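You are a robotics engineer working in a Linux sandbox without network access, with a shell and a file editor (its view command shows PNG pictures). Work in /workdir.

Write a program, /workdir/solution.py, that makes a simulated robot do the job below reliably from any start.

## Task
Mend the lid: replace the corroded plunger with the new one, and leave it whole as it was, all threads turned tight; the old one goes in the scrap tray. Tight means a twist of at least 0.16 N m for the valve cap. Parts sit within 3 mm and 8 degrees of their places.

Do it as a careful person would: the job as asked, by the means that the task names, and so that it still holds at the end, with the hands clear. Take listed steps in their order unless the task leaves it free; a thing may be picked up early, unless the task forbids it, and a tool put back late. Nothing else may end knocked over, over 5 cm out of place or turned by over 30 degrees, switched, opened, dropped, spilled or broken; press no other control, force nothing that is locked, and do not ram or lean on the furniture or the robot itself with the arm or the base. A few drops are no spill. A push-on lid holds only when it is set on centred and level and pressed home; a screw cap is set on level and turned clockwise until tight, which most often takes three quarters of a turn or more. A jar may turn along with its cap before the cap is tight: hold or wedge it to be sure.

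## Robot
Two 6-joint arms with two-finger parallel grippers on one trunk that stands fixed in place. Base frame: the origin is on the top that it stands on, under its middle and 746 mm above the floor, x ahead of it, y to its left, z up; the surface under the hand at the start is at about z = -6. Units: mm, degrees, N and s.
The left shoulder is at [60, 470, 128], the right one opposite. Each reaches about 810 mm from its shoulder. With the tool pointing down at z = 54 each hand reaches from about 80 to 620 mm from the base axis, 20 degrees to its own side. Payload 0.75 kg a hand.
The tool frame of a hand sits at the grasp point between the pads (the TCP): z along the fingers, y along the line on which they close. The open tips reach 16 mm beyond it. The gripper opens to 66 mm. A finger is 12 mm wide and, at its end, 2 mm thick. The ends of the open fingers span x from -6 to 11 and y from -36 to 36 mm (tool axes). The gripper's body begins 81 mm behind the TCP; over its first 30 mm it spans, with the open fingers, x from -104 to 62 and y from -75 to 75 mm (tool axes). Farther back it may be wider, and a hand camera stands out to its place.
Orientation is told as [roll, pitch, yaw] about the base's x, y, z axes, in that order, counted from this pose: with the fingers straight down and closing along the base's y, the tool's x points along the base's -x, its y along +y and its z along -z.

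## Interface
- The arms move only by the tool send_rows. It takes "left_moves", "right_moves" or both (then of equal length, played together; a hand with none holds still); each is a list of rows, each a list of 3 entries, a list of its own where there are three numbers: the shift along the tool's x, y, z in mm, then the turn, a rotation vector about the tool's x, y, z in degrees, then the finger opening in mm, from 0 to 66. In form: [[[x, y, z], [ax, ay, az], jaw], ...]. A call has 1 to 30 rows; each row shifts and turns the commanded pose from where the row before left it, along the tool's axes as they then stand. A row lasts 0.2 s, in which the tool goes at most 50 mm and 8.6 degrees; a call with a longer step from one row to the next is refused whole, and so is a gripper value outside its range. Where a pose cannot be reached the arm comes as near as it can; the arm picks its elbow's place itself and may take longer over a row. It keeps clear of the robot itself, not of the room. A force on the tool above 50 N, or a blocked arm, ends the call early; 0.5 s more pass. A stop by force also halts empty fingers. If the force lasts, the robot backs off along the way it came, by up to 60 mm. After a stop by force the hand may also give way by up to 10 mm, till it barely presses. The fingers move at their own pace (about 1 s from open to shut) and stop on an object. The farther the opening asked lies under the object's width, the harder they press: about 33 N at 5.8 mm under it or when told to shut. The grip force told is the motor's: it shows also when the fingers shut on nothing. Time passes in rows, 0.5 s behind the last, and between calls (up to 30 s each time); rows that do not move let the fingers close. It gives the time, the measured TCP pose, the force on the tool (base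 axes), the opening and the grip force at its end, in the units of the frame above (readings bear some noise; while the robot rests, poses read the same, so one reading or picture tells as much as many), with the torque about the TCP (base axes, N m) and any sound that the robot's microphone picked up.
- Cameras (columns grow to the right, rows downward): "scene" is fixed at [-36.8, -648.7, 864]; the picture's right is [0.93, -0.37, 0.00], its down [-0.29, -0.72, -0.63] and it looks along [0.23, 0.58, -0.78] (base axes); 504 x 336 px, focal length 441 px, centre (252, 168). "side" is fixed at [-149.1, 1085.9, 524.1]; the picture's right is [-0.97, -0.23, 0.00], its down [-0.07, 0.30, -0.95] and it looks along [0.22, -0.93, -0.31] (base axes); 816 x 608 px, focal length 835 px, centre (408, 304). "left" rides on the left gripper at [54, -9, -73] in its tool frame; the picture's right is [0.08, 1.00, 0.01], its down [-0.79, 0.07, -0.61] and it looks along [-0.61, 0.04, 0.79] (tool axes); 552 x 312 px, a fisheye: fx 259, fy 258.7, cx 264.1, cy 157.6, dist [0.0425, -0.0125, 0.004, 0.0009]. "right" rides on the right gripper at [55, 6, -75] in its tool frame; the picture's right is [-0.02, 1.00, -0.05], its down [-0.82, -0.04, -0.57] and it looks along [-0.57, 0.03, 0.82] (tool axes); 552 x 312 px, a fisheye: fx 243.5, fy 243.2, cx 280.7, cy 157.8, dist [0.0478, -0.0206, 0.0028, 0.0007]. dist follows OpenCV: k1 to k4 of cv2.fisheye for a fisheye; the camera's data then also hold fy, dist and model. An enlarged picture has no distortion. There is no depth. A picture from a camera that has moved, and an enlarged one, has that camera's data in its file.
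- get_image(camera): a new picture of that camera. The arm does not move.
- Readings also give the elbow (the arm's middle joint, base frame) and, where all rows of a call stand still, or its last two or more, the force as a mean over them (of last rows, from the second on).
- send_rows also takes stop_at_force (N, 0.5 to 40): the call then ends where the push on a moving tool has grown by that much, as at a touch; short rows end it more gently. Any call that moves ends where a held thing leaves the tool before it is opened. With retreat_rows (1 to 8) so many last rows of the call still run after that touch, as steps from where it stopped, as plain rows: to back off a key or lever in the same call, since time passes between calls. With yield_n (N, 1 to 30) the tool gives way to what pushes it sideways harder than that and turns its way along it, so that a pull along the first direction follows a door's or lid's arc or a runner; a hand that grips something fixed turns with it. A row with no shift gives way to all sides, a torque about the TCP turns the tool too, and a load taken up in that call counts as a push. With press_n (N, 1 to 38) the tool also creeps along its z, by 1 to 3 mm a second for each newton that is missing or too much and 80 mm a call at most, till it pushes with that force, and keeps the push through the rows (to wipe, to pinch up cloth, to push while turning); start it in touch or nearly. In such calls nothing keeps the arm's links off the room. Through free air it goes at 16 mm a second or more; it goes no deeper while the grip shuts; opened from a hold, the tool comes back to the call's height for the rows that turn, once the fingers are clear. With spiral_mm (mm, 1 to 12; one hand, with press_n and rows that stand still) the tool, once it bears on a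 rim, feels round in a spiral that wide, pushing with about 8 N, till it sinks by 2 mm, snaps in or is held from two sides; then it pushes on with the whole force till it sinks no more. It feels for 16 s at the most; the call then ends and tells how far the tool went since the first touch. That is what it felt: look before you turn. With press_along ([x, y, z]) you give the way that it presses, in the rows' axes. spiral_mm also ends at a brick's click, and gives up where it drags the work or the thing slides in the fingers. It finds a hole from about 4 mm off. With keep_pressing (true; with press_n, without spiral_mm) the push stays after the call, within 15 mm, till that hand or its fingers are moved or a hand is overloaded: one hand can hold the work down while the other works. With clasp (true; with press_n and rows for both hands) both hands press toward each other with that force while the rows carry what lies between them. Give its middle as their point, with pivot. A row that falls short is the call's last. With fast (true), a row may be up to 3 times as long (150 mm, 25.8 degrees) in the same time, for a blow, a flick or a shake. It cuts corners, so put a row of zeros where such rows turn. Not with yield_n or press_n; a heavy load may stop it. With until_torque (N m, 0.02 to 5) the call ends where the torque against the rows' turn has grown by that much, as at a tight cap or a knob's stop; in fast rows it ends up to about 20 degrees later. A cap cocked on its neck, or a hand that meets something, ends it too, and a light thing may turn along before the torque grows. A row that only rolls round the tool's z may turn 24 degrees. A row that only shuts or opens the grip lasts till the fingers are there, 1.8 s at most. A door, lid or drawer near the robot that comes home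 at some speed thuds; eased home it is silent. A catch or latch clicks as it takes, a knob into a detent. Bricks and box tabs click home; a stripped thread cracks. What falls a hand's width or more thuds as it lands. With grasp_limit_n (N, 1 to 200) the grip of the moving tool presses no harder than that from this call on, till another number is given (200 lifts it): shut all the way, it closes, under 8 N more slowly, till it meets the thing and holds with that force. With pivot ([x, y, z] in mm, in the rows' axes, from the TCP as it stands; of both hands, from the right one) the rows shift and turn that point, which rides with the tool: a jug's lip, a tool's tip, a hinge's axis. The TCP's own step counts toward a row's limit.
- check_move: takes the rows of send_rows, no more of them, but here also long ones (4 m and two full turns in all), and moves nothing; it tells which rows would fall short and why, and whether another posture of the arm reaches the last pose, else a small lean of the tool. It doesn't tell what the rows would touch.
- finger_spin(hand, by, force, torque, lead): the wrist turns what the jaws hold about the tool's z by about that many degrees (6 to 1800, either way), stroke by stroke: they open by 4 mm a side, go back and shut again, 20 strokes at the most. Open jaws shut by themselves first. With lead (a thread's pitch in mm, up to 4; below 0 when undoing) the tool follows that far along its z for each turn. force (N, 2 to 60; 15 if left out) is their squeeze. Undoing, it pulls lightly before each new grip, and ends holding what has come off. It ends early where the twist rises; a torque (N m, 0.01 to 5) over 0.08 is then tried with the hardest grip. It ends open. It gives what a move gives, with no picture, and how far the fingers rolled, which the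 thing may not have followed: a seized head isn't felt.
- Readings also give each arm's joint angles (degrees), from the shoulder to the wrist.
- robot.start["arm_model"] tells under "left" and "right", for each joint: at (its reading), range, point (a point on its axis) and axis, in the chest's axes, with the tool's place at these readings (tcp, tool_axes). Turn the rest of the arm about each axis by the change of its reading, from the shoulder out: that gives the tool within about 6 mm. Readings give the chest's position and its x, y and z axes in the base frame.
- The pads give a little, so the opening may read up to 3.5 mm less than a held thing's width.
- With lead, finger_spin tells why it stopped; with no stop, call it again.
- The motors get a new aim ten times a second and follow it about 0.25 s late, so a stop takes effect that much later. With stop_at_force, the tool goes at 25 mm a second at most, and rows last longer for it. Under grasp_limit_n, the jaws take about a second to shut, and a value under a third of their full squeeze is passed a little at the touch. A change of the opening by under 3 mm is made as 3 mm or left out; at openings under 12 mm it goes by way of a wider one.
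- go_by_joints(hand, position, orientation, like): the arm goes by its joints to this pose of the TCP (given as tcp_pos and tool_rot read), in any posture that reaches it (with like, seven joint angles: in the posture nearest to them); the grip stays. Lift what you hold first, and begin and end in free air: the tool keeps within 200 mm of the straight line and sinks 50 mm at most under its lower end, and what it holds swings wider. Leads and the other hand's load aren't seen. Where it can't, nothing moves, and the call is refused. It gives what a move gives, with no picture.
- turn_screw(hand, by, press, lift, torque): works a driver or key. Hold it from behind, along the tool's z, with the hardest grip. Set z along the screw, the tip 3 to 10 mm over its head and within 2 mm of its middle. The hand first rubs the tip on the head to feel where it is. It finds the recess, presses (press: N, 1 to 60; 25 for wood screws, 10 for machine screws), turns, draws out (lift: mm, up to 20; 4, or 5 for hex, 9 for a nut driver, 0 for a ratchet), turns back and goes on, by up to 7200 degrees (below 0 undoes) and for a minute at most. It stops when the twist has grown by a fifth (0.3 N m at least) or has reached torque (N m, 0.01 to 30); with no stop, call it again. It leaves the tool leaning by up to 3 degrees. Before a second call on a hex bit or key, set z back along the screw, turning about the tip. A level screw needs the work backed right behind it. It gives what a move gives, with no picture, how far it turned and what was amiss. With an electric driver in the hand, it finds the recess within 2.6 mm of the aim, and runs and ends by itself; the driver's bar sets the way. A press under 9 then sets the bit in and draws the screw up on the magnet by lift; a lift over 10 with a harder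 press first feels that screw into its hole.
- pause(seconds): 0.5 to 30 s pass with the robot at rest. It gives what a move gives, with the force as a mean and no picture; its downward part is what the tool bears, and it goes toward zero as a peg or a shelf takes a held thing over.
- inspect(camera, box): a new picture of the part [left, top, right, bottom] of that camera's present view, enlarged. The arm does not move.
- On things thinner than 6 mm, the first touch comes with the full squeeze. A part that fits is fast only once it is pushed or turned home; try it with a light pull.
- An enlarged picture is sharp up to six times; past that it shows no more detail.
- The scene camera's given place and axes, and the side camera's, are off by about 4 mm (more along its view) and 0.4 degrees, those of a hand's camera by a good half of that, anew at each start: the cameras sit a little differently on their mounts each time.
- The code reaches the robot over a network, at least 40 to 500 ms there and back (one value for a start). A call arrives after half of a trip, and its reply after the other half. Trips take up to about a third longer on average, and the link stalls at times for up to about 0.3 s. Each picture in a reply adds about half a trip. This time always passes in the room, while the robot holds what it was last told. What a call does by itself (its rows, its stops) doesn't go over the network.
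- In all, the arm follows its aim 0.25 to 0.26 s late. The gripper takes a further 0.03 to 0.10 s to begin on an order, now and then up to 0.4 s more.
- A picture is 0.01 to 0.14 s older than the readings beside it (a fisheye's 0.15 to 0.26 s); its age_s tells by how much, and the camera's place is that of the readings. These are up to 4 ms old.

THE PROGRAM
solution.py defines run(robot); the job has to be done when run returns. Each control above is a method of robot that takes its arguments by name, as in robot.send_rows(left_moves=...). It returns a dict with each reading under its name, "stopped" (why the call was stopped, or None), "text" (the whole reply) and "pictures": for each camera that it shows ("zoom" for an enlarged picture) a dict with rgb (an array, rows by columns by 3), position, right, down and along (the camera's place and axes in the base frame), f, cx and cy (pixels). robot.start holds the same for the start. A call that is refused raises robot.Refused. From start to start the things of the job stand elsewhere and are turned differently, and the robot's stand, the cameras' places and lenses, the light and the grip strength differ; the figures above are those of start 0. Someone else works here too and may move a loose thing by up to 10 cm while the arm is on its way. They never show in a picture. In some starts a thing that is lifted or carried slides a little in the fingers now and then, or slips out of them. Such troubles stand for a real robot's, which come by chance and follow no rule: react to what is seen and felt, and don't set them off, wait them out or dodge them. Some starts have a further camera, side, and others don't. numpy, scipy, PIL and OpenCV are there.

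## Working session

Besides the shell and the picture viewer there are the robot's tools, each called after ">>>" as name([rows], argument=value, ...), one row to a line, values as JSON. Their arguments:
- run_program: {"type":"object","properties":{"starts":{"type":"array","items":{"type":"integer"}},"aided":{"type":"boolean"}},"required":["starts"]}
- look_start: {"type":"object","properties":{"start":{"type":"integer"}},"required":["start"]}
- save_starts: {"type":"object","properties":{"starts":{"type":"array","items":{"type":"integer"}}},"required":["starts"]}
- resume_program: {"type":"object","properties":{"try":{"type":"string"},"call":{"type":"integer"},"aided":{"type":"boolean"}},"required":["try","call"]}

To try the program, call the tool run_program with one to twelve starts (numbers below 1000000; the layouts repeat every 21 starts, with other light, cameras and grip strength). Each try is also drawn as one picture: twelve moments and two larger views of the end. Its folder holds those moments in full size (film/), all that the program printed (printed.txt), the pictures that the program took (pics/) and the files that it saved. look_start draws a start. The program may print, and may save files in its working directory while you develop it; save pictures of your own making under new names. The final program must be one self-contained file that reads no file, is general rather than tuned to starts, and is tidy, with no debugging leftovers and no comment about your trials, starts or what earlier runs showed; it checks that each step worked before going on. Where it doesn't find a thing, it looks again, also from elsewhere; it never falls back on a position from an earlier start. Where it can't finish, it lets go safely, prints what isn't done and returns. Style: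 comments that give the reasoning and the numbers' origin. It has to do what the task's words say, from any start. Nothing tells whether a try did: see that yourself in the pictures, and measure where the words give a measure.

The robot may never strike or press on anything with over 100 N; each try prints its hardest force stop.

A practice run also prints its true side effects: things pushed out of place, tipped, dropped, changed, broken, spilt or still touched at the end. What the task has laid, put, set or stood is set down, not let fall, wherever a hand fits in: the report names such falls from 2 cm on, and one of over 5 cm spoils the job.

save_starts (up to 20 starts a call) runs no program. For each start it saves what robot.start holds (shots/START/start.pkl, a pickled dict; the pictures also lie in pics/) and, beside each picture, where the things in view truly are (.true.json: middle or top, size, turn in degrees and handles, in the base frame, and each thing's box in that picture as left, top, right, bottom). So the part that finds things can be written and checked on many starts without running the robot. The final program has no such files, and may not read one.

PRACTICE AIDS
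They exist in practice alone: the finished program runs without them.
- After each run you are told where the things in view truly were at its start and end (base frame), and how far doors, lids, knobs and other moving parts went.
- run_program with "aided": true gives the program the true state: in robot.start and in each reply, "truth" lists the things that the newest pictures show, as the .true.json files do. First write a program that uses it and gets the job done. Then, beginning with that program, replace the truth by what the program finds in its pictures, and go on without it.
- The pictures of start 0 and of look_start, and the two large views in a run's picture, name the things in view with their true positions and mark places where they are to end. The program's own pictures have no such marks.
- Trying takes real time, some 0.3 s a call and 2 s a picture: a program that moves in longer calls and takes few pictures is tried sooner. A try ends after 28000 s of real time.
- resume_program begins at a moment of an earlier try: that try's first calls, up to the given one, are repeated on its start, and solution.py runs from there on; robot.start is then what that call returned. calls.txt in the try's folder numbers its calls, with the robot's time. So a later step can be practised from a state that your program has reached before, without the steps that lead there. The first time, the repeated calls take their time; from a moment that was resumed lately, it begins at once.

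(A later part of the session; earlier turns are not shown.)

View /workdir/runs/037_start20/film.png

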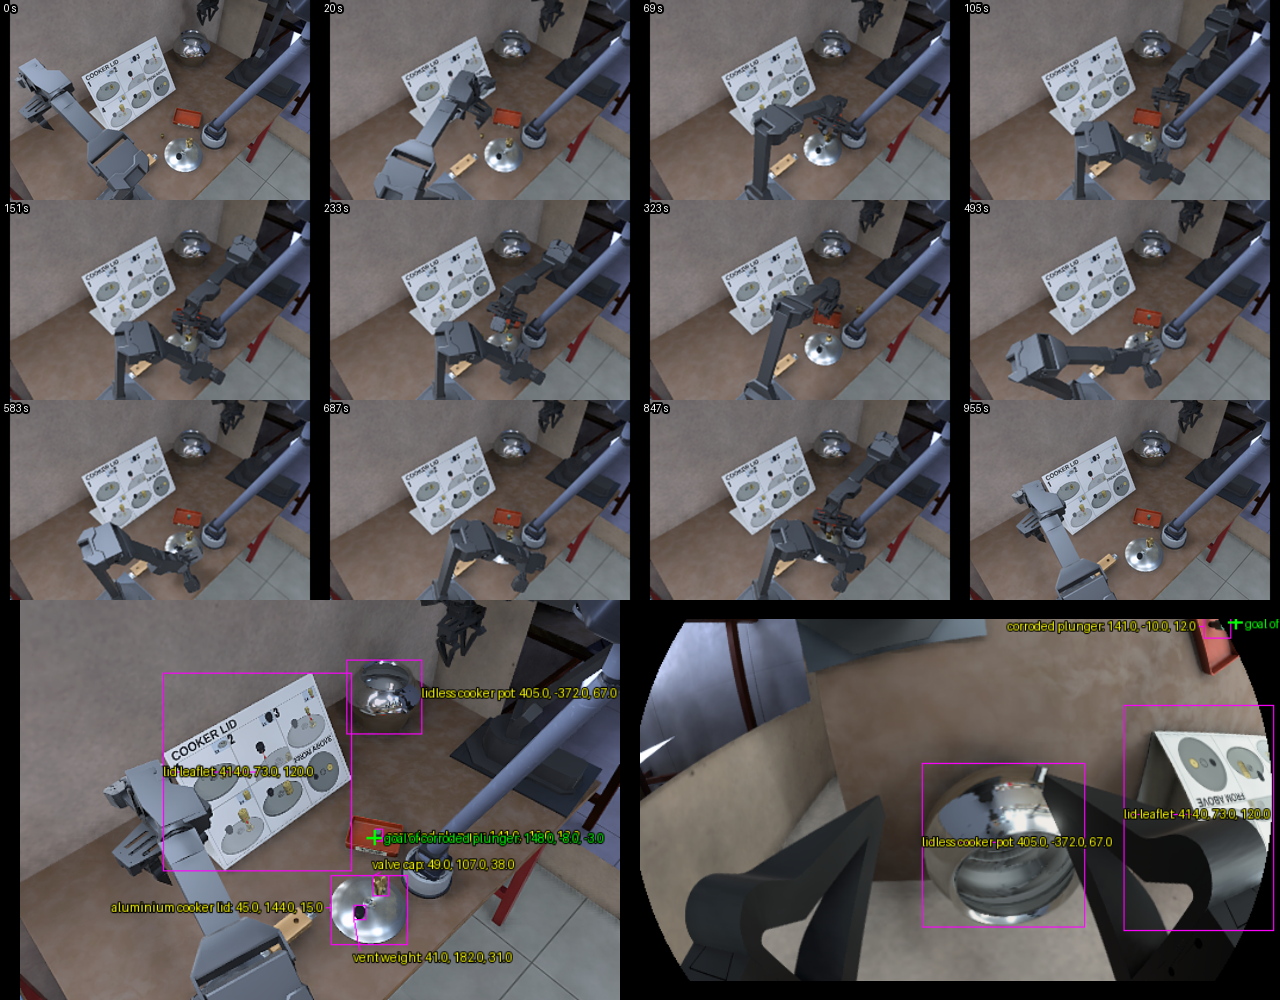

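```bash
cd /workdir && ls && ls src dev && wc -l src/*.py && cat dev/build.sh
```

```text
dev
pics
runs
shots
solution.py
src
start0
dev:
a.png
an1.py
an2.py
audit.py
b.png
base.py
build.sh
calls.py
e1.py
e10.py
e11.py
e12.py
e13.py
e14.py
e15.py
e2.py
e3.py
e4.py
e5.py
e6.py
e7.py
e8.py
e9.py
ed.py
fit0.py
g1.py
g2.py
g3.py
h1.py
h2.py
h3.py
h4.py
h5.py
j2.py
j3.py
joints.py
k1.py
k10.py
k2.py
k3.py
k4.py
k5.py
k6.py
k7.py
k8.py
k9.py
lst.py
m1.py
m2.py
m3.py
m4.py
m5.py
m6.py
m7.py
m8.py
m9.py
maps.py
meas.py
mont.py
moved.py
n1.py
n2.py
n3.py
n4.py
n5.py
n6.py
n7.py
n8.py
n9.py
noside.py
off.py
show.py
spy.py
src_026
src_028
src_031
src_033
sum.py
tail.py
w1.py

src:
10_geom.py
20_arm.py
30_view.py
35_shapes.py
40_hand.py
45_find.py
50_bench.py
60_job.py
   87 src/10_geom.py
  214 src/20_arm.py
  221 src/30_view.py
   62 src/35_shapes.py
  142 src/40_hand.py
  173 src/45_find.py
  246 src/50_bench.py
  576 src/60_job.py
 1721 total
#!/bin/bash
cd /workdir
if [ "$1" = final ]; then cat src/*.py | grep -v '^ *dbg(' > solution.py; else cat src/*.py $1 dev/tail.py > solution.py; fi
python -c "import ast;ast.parse(open('/workdir/solution.py').read())"; wc -l solution.py
```

```bash
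cd /workdir && cat src/60_job.py
```

```text
class Job(Bench):
    """The repair itself."""

    # Lean and bank for the hand that holds the lid: as far back as leaves its gripper 32 mm over the table.
    TILTS = ((-28.0, 28.0), (-28.0, -28.0), (0.0, 45.0), (0.0, -45.0))
    TIGHT, SCATTER = 0.16, 0.04   # N m: the torque that is asked, and by how much its reading scatters

    def __init__(self, robot):
        super().__init__(robot)
        self.hold = None     # while one hand presses on the lid: its angle on the lid and its attitude
        self.offset = None   # from where the turning hand sees that place to where the holding hand reads it
        self.failed = []     # the tool's axes in holds that came to nothing
        self.home = None     # where the lid lay before the hands touched it
        self.astray = False  # whether the lid has to be found again
        self.tight = False

    def do(self):
        self.find_lid()
        self.find_tray()
        self.find(self.new)
        self.bring(self.cap, TABLE)
        self.bring(self.old, TRAY)
        self.bring(self.new, VALVE)
        self.persist(self.cap, lambda: self.tighten() if self.cap.place == VALVE else self.advance(self.cap, VALVE),
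                     until=lambda: self.tight)
        self.persist(self.cap, lambda: self.slide_lid((self.home - self.lid.pos) * FLAT),
                     until=lambda: norm((self.home - self.lid.pos) * FLAT) < 32)

    def persist(self, part, step, until):
        """Take steps with this part till the aim is reached, and sort out what goes wrong on the way."""
        troubles = 0
        for _ in range(50):
            dbg('==', part.name, part.place)
            try:
                if self.astray:
                    self.view_lid(self.use(self.hand))
                    if part.place == VALVE:
                        self.check_valve(part)
                    self.astray = False
                if until():
                    return
                step()
            except Trouble as trouble:
                troubles += 1
                if troubles > 9:
                    raise
                print("Trying again:", trouble)
                self.astray |= isinstance(trouble, LidMoved)
                self.back_off(part)
        raise Trouble(f"the work on the {part.name} makes no headway")

    def bring(self, part, goal):
        self.persist(part, lambda: self.advance(part, goal), until=lambda: part.place == goal)

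    def advance(self, part, goal):
        """Move a part one step towards its goal, from where it has been seen to be."""
        if part.place == LOST:
            self.trace(part)
        elif part.place == VALVE:
            self.take_off(part)
        elif part.place != HELD:
            self.pick(part)
        elif goal == TABLE or not (self.delivers(self.hand, part) and self.well_held(part)):
            self.set_down(part)
        elif goal == TRAY:
            self.scrap(part)
        else:
            self.put_on(part)

    def back_off(self, part):
        """Take the hands away after a step that failed, keeping hold of a part that is still in the fingers."""
        hand = self.hand
        with suppress(Trouble):
            if hand.held is None or part.place != HELD or hand.width < 4:
                part.place = LOST if part.place == HELD else part.place
                hand.release()
            hand.glide(hand.drawn_in(hand.over(hand.pos), hand.attitude()), step=10.0)
        with suppress(Trouble):
            self.leave_lid()

    def destination(self, part):
        return self.tray if part is self.old else self.valve()

    def delivers(self, hand, part):
        """Whether the hand reaches the part's destination, with 15 mm to spare for aiming."""
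        return hand.serves(hand.before(self.destination(part), -15.0))

    def well_held(self, part):
        """What goes on the valve has to point along the fingers, within 15 degrees."""
        return part is self.old or self.hand.held.rot[2, 2] < -0.966

    def check_valve(self, part):
        """See whether the part is on the valve: the lid has to fit the picture better with it than without.
        The camera looks along the lid's radius, as from the side a higher valve looks like a turned lid."""
        pos = self.valve(part.home + part.height) + 30 * UP
        hand = self.use(self.hand if self.hand.serves(pos) else self.hand.other)
        hand.jaw = OPEN
        hand.travel(pos, self.easiest_yaw(part, pos, lambda yaw: 8.0 * heading(yaw) @ self.lid.rot[:, 0]))
        view, rim = self.watch_rim()
        found = []
        for part.place in (LOST, VALVE):
            found.append((self.fit_lid(view, rim, part), (part.place, self.lid)))
        part.place, self.lid = best(found)[1]
        return part.place == VALVE

    def trace(self, part):
        """Look for a part that is gone. If it fell, it may have landed on the valve."""
        if part.pose or not self.hand.serves(self.valve()) or not self.check_valve(part):
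            self.find(part)

    def easiest_yaw(self, part, pos, dislike):
        """The yaw at which the working hand has most room at pos; dislike(yaw) decides among equals."""
        for yaw in sorted(range(0, 360, 10), key=lambda yaw: self.crowding(part, pos, yaw, 0.0) + dislike(yaw)):
            if self.hand.serves(pos, yaw):
                return yaw
        raise Trouble(f"the {self.hand.hand} arm does not reach {pos.round()}")

    def yaw_at_valve(self, part):
        """With the lid lying across the picture, the fingers hide least of it."""
        pos, across = self.valve() + 20 * UP, self.lid.rot[:, 0]
        return self.easiest_yaw(part, pos, lambda yaw: 5 * abs(heading(yaw) @ across) + abs(self.hand.roll(pos, yaw)) / 40)

    def choose_grip(self, part, pose, hands, first_look=False, most=np.inf):
        """The best way to take the part from the table, as (cost, hand, yaw, lean).

        The gripper clears the table from a lean of -40 to one of 50, so one grip can turn a part by a right
        angle: from its side onto its foot, or from its head onto its side. Other grips only move it."""
        axis, ways = pose.rot[:, 2], []
        yaws = product(np.arange(0.0, 360.0, 15.0), [0])
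        if abs(axis[2]) < 0.7:   # on its side: square to it, or at need askew, for the pads to swing it into line
            yaws = product(bearing(axis) + np.arange(0.0, 360.0, 90.0), (0, 14, -14, 28, -28))
        for square, askew in yaws:
            for lean in (0.0, -20.0, 25.0, -40.0, 50.0):
                yaw, held = square + askew, axis @ tool_axes(square, lean)
                if first_look or axis[2] > 0.7 or part is self.old:
                    cost = 15.0 + abs(lean) / 2 if lean else 0.0
                elif axis[2] < -0.7:
                    cost = 0.0 if abs(lean) > 30 else 8.0 + abs(lean)
                else:
                    cost = 0.0 if abs(held[1]) < 0.7 and -45 < lean_for(held) < 55 else 8.0 + abs(lean) / 2
                cost += abs(askew) / 2 + 20.0 * abs(held[1])   # end to end only where a finger cannot get beside it
                if cost < most:
                    pos = part.tcp_for(pose, yaw, lean)
                    cost += self.crowding(part, pos, yaw, lean)
                    ways += [(cost + extra + abs(hand.roll(pos, yaw)) / 100
                              - 3.0 * (abs(wrap(yaw - hand.yaw)) < 8 and lean == hand.lean), hand, yaw, lean, pos)
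                             for hand, extra in hands]
        for cost, hand, yaw, lean, pos in sorted(ways, key=lambda way: way[0]):
            if cost < most and hand.serves(pos, yaw, lean):
                return cost, hand, yaw, lean
        return most, None, 0.0, 0.0

    def pick(self, part):
        """Take a part from the table. It is looked at afresh at each stop, as someone may have moved it."""
        hands = [(hand, 12.0 * (not self.delivers(hand, part)) + norm(part.pose.pos - hand.shoulder) / 100)
                 for hand in self.hands]
        for look in range(5):
            cost, hand, yaw, lean = self.choose_grip(part, part.pose, hands, first_look=look == 0, most=280.0)
            dbg('plan', round(cost, 1), hand and hand.hand, yaw, lean)
            if hand is None:
                part.place = LOST
                raise Trouble(f"no hand can get at the {part.name}")
            if look and hand is self.hand and abs(wrap(yaw - hand.yaw)) < 8 and lean == hand.lean:
                break
            self.use(hand).jaw = OPEN
            height = 40 + 12 * (len(part.vain) % 3)   # after a look in vain, from another height
            hand.travel(part.tcp_for(part.pose, yaw, lean) + height * UP, yaw, lean)
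            self.spot(part)
            if part is self.old and self.in_tray(part):
                part.place = TRAY
                return
            if lean < 30:
                self.table.see(hand.look(), hand.level, part.pose)
        across = np.ptp(part.pose.hull() @ tool_axes(yaw, lean)[:, 1])
        hand.jaw = min(max(part.opening, across + 18.0), OPEN)
        hand.glide(part.tcp_for(part.pose, yaw, lean) + (part.radius + 14) * UP, yaw, lean, step=5.0)
        self.spot(part)
        pos = part.tcp_for(part.pose, yaw, lean)
        if norm((pos - hand.pos) * FLAT) > 9:
            raise Trouble(f"the {part.name} has moved")
        if abs(part.pose.rot[2, 2]) > 0.7:
            hand.settle(pos)
        else:   # the fingertips have to get under the middle of a part that lies on its side: feel for the table
            hand.settle(pos + 4 * UP)
            hand.lower(pos - 7 * UP)
        hand.grip(part.pose)
        part.place, part.pose = HELD, None
        hand.glide(hand.pos + 30 * UP, step=6.0)
        hand.check_load()

    def choose_spot(self, part, lean):
        """Where and at what yaw to put the held part down, so that it can well be taken again: (TCP, yaw, pose)."""
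        hand = self.hand
        taker = hand if self.delivers(hand, part) else hand.other
        spots = MIDDLE * FLAT + hand.level * UP + grid((140, 20), (340, 20), (0, 1))
        room = np.minimum(self.table.to_thing[self.table.at(spots)], norm(spots - self.lid.pos) - 75 * self.lid.scale)
        for other in self.parts:
            if other.place == TABLE:
                room = np.minimum(room, norm(spots - other.pose.middle()) - 35)
        costs = np.maximum(50 - room, 0) / 2 + norm(spots - self.destination(part)) / 50
        lowest, choice = 60.0, None
        for spot, cost in sorted(zip(spots[room > 22], costs[room > 22]), key=lambda pair: pair[1]):
            for roll in (0, -30, 30, -60, 60, -90, 90, -120, 120, -145, 145):
                yaw = hand.azimuth(spot) - roll
                pose = hand.held.carried(0.0, tool_axes(yaw, lean))
                pos = spot - pose.middle() * FLAT - pose.hull()[:, 2].min() * UP
                total = cost + self.crowding(part, pos, yaw, lean)
                if total < lowest - 1 and hand.serves(pos, yaw, lean):
                    total += max(self.choose_grip(part, pose.nudged(pos), [(taker, 0.0)], most=8.0)[0] - 2, 0) * 4
                    if total < lowest:
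                        lowest, choice = total, (pos, yaw, pose.nudged(pos))
            if cost > lowest - 1:
                break
        dbg('spot for', part.name, lowest, choice and choice[:2], lean)
        if choice is None:
            raise Trouble(f"there is no room to put the {part.name} down")
        return choice

    def set_down(self, part):
        """Put the held part on the table: on its foot if the wrist can lean so, otherwise on its side."""
        axis = self.hand.held.rot[:, 2]
        lean = lean_for(axis) if abs(axis[1]) < 0.7 else 0.0
        if not -48 < lean < 58:
            lean = np.clip((lean + 175.0) % 180.0 - 85.0, -40.0, 50.0)
        pos, yaw, pose = self.choose_spot(part, lean)
        self.hand.travel(pos + 28 * UP, yaw, lean)
        self.let_down(part, pose.middle(), 0.0)

    def let_down(self, part, point, floor):
        """Lower the held part at point till it touches, let go, and see where it stays."""
        hand, upright = self.hand, self.hand.held.carried(0.0, self.hand.rot).rot[2, 2] > 0.9
        hand.check_load()
        lean = np.clip(lean_for(hand.held.rot[:, 2]), -48.0, 58.0) if upright and not floor else hand.lean
        pose = hand.held.carried(0.0, tool_axes(hand.yaw, lean))
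        pos = (point - pose.middle()) * FLAT + (hand.level + floor - pose.hull()[:, 2].min()) * UP
        doubt = (6.0 + abs(lean) / 5) * UP   # an upright hand knows its height to 3 mm, a leaning one to 11
        hand.settle(pos + doubt, lean=lean, within=3.0)
        hand.lower(pos - doubt)
        dbg('touch', hand.pos - pos, truth=True)
        part.place, part.pose = TABLE, hand.held.carried(hand.pos, hand.rot)
        hand.release()
        hand.glide(hand.pos + 35 * UP, step=6.0)
        hand.fingers(OPEN)
        self.spot(part, floor)

    def in_tray(self, part):
        """Whether the hand's camera shows the tray's red round the part."""
        view, middle = self.hand.look(), part.pose.middle()
        tray = tray_in(view, self.hand.level, self.lid)
        red, seen = red_at(view, middle + 20 * heading(np.arange(0, 360, 10.0)))
        dbg('in tray', tray, middle, red.sum(), seen.sum(), pic=(view,))
        return tray is not None and norm(tray - middle) < 75 and red.sum() > 0.45 * seen.sum()

    def scrap(self, part):
        hand = self.hand
        for _ in range(4):   # the tray may have been moved: follow it till the hand is over its middle
            yaw = self.easiest_yaw(part, self.tray + 45 * UP, lambda yaw: abs(wrap(yaw - hand.yaw)) / 40)
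            hand.travel(hand.over(self.tray), yaw)
            tray = tray_in(hand.look(), hand.level, self.lid)
            dbg('tray', tray, truth=True)
            if tray is None:
                self.set_down(part)
                return self.find_tray()
            moved, self.tray = norm((tray - self.tray) * FLAT), tray
            if moved < 15:
                break
        hand.glide(self.tray + 65 * UP, step=15.0)
        self.let_down(part, self.tray, 4.0)   # the tray's floor is 4 thick
        if self.in_tray(part):
            part.place = TRAY

    def reach_round(self, part, yaw):
        """Bring the open fingers round the part on the valve."""
        hand, top = self.hand, part.home + part.height
        again = norm(hand.pos - self.valve(top)) < 15   # they are round it already
        if again:
            hand.jaw = part.opening
            hand.spin(hand.roll(hand.pos, yaw) - hand.roll(hand.pos, hand.yaw))
        else:
            hand.jaw = OPEN
            hand.travel(self.valve(top) + 30 * UP, yaw)
        self.watch_lid()
        if norm((self.valve() - hand.pos) * FLAT) > 20 and self.hold:
            raise LidMoved("the lid has moved under the hand that holds it")
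        if norm((self.valve() - hand.pos) * FLAT) > 10:
            hand.travel(self.valve(top) + 30 * UP, yaw)
            self.watch_lid()
        if part is self.cap:   # on the wrist's axis, or turning it would drag the lid about
            pos = self.valve(top + part.rise - 1.0)
            if again:          # half a turn carries it across that axis, which so lies half way to where it is now
                pos -= np.clip((pos - hand.pos) / 2, -2.3, 2.3) * FLAT
        else:                  # with the fingertips 4 mm above the seat, or they would take the seat
            pos = self.valve() - tool_axes(yaw, 0.0) @ [2.5, 0.0, TIP + 4.0]
        hand.jaw = part.opening
        dbg('round', (pos - hand.pos) @ hand.rot)
        if norm((pos - hand.pos) * [1.0, 1.0, 0.7]) > 2.8:
            hand.settle(pos, yaw, within=1.5 if part is self.cap else 0.8)

    def lifts_free(self):
        """Lift what the fingers hold on the valve by 9 mm and see that the lid stays down; if not, put it back."""
        hand, pos, before = self.hand, self.hand.pos, self.valve()
        hand.glide(pos + 9 * UP, step=2.0)
        for _ in range(4):   # stretched out, the arm sticks longer
            if hand.pos[2] < pos[2] + 5.5:
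                hand.shift(2.5 * UP)
        with suppress(LidMoved):
            came = self.watch_rim(tilt=2.0)[1].at([VALVE_X, 0, SEAT_TOP]) - before
            dbg('lift', hand.pos - pos, came, truth=True)
            if (hand.pos - pos)[2] > max(2 * came[2], 3.0):
                return True
        hand.glide(pos, step=2.0)
        hand.lower(pos + UP)
        hand.release()
        return False

    def take_off(self, part):
        if part is self.cap:
            self.unscrew()
        else:
            self.use(self.hand_for(self.valve(), self.destination(part)))
            self.reach_round(part, self.yaw_at_valve(part))
            self.hand.grip(self.on_valve(part))
            if not self.lifts_free():
                raise Trouble(f"the lid comes up with the {part.name}")
        part.place, part.pose = HELD, None
        self.hand.glide(self.hand.pos + (part.mouth - part.home + 2) * UP, step=3.0)
        self.hand.check_load()
        self.leave_lid()

    def press_point(self, angle, attitude):
        """The TCP for the shut fingertips to touch the dome at this angle from the valve, where it is still flat."""
        return self.lid.at(52 * heading(angle) + 15.5 * UP) - TIP * tool_axes(*attitude)[:, 2]

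    def plan_hold(self, least):
        """How one hand can hold the lid while the other's wrist has at least so many degrees to roll, with 20 mm
        between the grippers: (turner, its range of roll, holder, its angle on the lid, its attitude), or None."""
        cap, rolls, ways = self.valve(self.cap.home + self.cap.height), np.arange(-150.0, 151.0, 10.0), []
        shut, opened = hand_balls(0.0), hand_balls(self.cap.opening)
        for turner, holder in [(hand, hand.other) for hand in self.hands if hand.serves(cap)]:
            balls = np.array([opened[:, :3] @ tool_axes(turner.azimuth(cap) - roll, 0.0).T for roll in rolls])
            swept = np.array([stop + balls for stop in (cap, turner.over(cap), turner.before(cap, 50.0))])
            for angle, roll, tilt in product((100, 120, 135, 225, 240, 260), rolls, self.TILTS):
                attitude = (holder.azimuth(self.lid.pos) - roll, *tilt)
                pos, axes = self.press_point(angle, attitude), tool_axes(*attitude)
                cramp = self.crowding(None, pos, *attitude) if axes[1, 2] * holder.sign > 0 else np.inf   # on its own side
                if cramp < 10:
                    gaps = (norm(swept[..., None, :] - pos - shut[:, :3] @ axes.T) - shut[:, 3]).min(3) - opened[:, 3]
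                    ends = np.flatnonzero(np.diff(np.r_[0, gaps.min((0, 2)) > 20, 0])).reshape(-1, 2) - [0, 1]
                    worth = abs(wrap(angle)) - 10 * cramp - 80 * sum(abs(axes - other).max() < 0.25 for other in self.failed)
                    ways += [(worth + last - first, pos, (turner, (first, last), holder, angle, attitude))
                             for first, last in rolls[ends] if last - first >= least]
        for _, pos, plan in sorted(ways, key=lambda way: -way[0]):
            if plan[2].serves(pos, *plan[4]):
                return plan
        return None

    def better_place(self):
        """The shortest shift over bare table that brings the lid to where both hands can work on it."""
        lid, disc = self.lid, grid((108, 6), (108, 6), (0, 1))
        loose = [part.pose.middle() for part in self.parts if part.place == TABLE]

        def clear(shift, margin):
            ground = disc[norm(disc) < 75 * lid.scale + margin] + shift
            ground = lid.pos + ground[norm(ground) > 75 * lid.scale + 25]
            return (self.table.to_bare[self.table.at(ground)] < 8).all() and all(
                norm(point - lid.pos - shift) > 75 * lid.scale + 20 for point in loose)

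        for margin, far, way in product((20, 8, 0), range(20, 161, 15), sorted(range(-90, 91, 15), key=abs)):
            towards = heading(way - 90.0 * np.sign(lid.pos[1]))
            if all(clear(along * towards, margin) for along in range(10, far + 11, 20)):
                self.lid = lid.nudged(far * towards)
                plan, self.lid = self.plan_hold(70.0), lid
                if plan:
                    return (far + 10) * towards   # with something to spare
        raise Trouble("there is no room for both hands at the lid")

    def slide_lid(self, shift):
        """Draw the lid over the table by the valve cap."""
        hand = self.use(self.hand_for(self.valve(), self.valve() + shift))
        dbg('slide', shift)
        self.reach_round(self.cap, self.yaw_at_valve(self.cap))
        hand.grip(self.on_valve(self.cap))
        begin = hand.pos
        hand.glide(begin + shift, step=3.0)
        self.lid = self.lid.nudged((hand.pos - begin) * FLAT)
        hand.release()
        hand.glide(hand.pos + 30 * UP, step=6.0)
        self.watch_lid()

    def hold_lid(self):
        """Press the lid onto the table with one hand, since it would turn with the cap long before that is tight.
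        The other hand is then the one at work; returns the range in which its wrist may roll."""
        for hand in self.hands:
            if not hand.trued:
                self.use(hand)
        if self.home is None:
            self.home = self.lid.pos
        plan = self.plan_hold(40.0)
        if plan is None:
            self.slide_lid(self.better_place())
            plan = self.plan_hold(40.0)
        if plan is None:
            raise Trouble("there is no room for both hands at the lid")
        turner, rolls, holder, angle, attitude = plan
        dbg('hold', turner.hand, rolls, angle, attitude)
        self.failed.append(tool_axes(*attitude))   # till it has served
        self.use(holder).jaw = OPEN
        holder.travel(self.press_point(angle, attitude) + 50 * UP, *attitude)
        upright = self.lid   # tilted, a hand misreads its place by up to 3 cm: what it sees is right for itself alone
        self.watch_lid()
        pos, self.lid = self.press_point(angle, attitude), upright
        if norm(pos - self.press_point(angle, attitude)) > 50:
            raise LidMoved("the lid is not where it was")
        holder.fingers(0.0)
        holder.settle(pos + 5 * UP, within=2.5)
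        self.press_down(holder)
        dbg('holding', holder.pos - pos, holder.force, truth=True)
        self.hand, self.hold, self.offset = turner, (angle, attitude), None
        return rolls

    def press_down(self, holder):
        if not holder.lower(holder.pos - 15 * UP):
            raise LidMoved("the fingers do not meet the lid")
        holder.push(5.0)

    def keep_hold(self):
        """The lid creeps under the strokes: go after it before the holding fingers slide down its dome."""
        holder, pos = self.hand.other, self.press_point(*self.hold)
        if self.offset is None:
            self.offset = holder.pos - pos
        if norm(pos + self.offset - holder.pos) > 6.0:
            dbg('follow', pos + self.offset - holder.pos)
            holder.glide(holder.pos * FLAT + (pos + self.offset + 6.0) * UP, step=3.0)
            holder.glide(pos + self.offset + 8 * UP, step=3.0)
            holder.glide(pos + self.offset + 3 * UP, step=3.0)
            self.press_down(holder)
        # A tight cap drags at the fingertips with 4 N. While it is loose, a lighter press makes the lid creep less.
        holder.push(10.0 if self.cap.rise < 2.0 else 5.0)
        dbg('press', holder.pushing, holder.force, pos + self.offset - holder.pos)

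    def leave_lid(self):
        """End the hold. The turning hand goes first: beside it the other has no room to straighten up."""
        if self.hold:
            hand, self.hold = self.hand, None
            hand.travel(hand.before(hand.pos), hand.yaw)
            hand.park()
            self.use(hand)

    def grip_cap(self, roll):
        """Grip the cap for the next stroke. The wrist takes its roll before it comes near the other hand."""
        hand, yaw = self.hand, self.hand.azimuth(self.valve()) - roll
        if norm((hand.pos - self.valve()) * FLAT) > 50:
            hand.travel(hand.before(self.valve()), yaw)
        self.reach_round(self.cap, yaw)
        self.keep_hold()
        hand.grip(self.on_valve(self.cap))

    def unscrew(self):
        """Turn the cap off in strokes. Its thread holds for up to three and a half turns."""
        first, last = self.hold_lid()
        for turned in np.arange(last - first, 2000.0, last - first):
            self.grip_cap(last)
            self.hand.spin(-15.0, 4.0)
            dbg('break', self.hand.twist, self.hand.force)
            self.hand.spin(first - last + 15.0, 12.0)
            dbg('stroke', turned, self.hand.twist, self.hand.width, truth=True)
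            if turned < 1260.0:
                self.hand.release()
            elif self.lifts_free():
                self.failed.pop()
                return
        raise Trouble("the valve cap does not come off")

    def put_on(self, part):
        """Lower the held part onto the valve. The camera judges its place along the tool's x least well,
        so if it lands on the rim, the next tries lie a little to either side along that axis."""
        hand, yaw = self.hand, self.yaw_at_valve(part)

        def tcp(height, aside=0.0):
            axes = tool_axes(yaw, lean_for(hand.held.rot[:, 2]))
            return self.valve(height) + aside * heading(yaw) - axes @ hand.held.pos

        hand.travel(tcp(part.mouth + 22), yaw)
        self.watch_lid()
        for aside in (0.0, 0.0, 1.8, -1.8):
            hand.glide(tcp(part.mouth + 14), yaw, lean_for(hand.held.rot[:, 2]), step=5.0)
            self.watch_lid()
            hand.check_load()
            if not self.well_held(part):
                return
            hand.settle(tcp(part.mouth + 4, aside), yaw, lean_for(hand.held.rot[:, 2]))
            dbg('aligned', hand.pos - tcp(part.mouth + 4, aside), truth=True)
            hand.lower(tcp(part.home - 5, aside))
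            dbg('down', hand.pos - tcp(part.home), truth=True)
            if hand.pos[2] < tcp(part.home + 8)[2]:
                break
            hand.glide(hand.pos * FLAT + tcp(part.mouth + 8) * UP, step=3.0)
        else:
            self.set_down(part)   # a new grip may sit better
            raise Trouble(f"the {part.name} does not go onto the valve")
        hand.release()
        part.place = VALVE
        hand.glide(hand.pos + 25 * UP, step=5.0)
        if not self.check_valve(part):
            raise Trouble(f"the {part.name} did not stay on the valve")
        if part is self.new and part.rise > 4.5:   # its play in the seat can look like a rise of 3
            self.take_off(part)
            raise Trouble(f"the {part.name} does not go right into its seat")

    def twist_after(self, angle):
        self.hand.spin(angle, 6.1)
        return self.hand.twist

    def takes_torque(self, last, idle):
        """One stroke up to the roll last, step by step, till the cap is tight. From the moment that it seats, its
        torque grows by 0.02 to 0.04 N m a degree, hence the short steps. The more readings agree, the less they
        have to exceed the torque that is asked: with a weak grip the pads slip not far above it."""
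        hand, felt = self.hand, [0.0] * 10
        while (left := last - hand.roll(hand.pos, hand.yaw)) > 3.0:
            felt.append(self.twist_after(min(left, 12.0) if max(felt[-2:]) < 0.12 else 2.5) - idle)
            over = (np.array(felt) - self.TIGHT) / self.SCATTER
            if over[-1] > 7.0 or np.median(over[-3:]) > 3.0 or min(over[-10:].mean(), over[-4:].mean()) > 1.25:
                dbg('felt', idle, [round(float(f), 2) for f in felt[10:]], truth=True)
                return True
        dbg('turn', idle, [round(float(f), 2) for f in felt[10:]], truth=True)
        return False

    def tighten(self):
        """Turn the cap on in strokes till it takes the torque, and see that it is right down on its nut."""
        first, last = self.hold_lid()
        hand = self.hand
        idle = np.median([self.twist_after(2.5) for _ in range(11)])   # the wrist's own friction
        for _ in range(int(1500 / (last - first)) + 2):   # it may take a whole turn to find its thread
            self.grip_cap(first)
            hand.push(3.0)
            tight = self.takes_torque(last, idle)
            hand.push(0.0)
            hand.release()
            if tight:
                break
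        else:
            raise Trouble("the valve cap does not take its thread")
        hand.glide(hand.pos + 25 * UP, step=5.0)
        self.leave_lid()
        if not self.check_valve(self.cap) or self.cap.rise > 3.6:   # off its thread it stands 5 high; the camera errs by up to 3
            self.bring(self.cap, TABLE)
            raise Trouble("the valve cap jammed before it was down")
        self.tight = True

    def finish(self):
        """Put down what is still held and take the hands clear."""
        with suppress(Trouble):
            if self.hold and self.cap.place != HELD:
                self.hand.release()
            self.leave_lid()
        for part in self.parts:
            if part.place == HELD:
                with suppress(Trouble):
                    self.set_down(part)
        for hand in self.hands:
            with suppress(Trouble):
                if hand.jaw == 0:
                    hand.release()
                hand.park()


def run(robot):
    job = Job(robot)
    try:
        job.do()
        print("Done: the new plunger is in, the valve cap is tight, and the corroded plunger is in the scrap tray.")
    except (Trouble, robot.Refused) as trouble:
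        print(f"Not done: {trouble}.")
    job.finish()
    if not job.tight:
        print("; ".join(f"the {part.name} is {part.place}" for part in job.parts) + "; the cap has not been tightened.")
```

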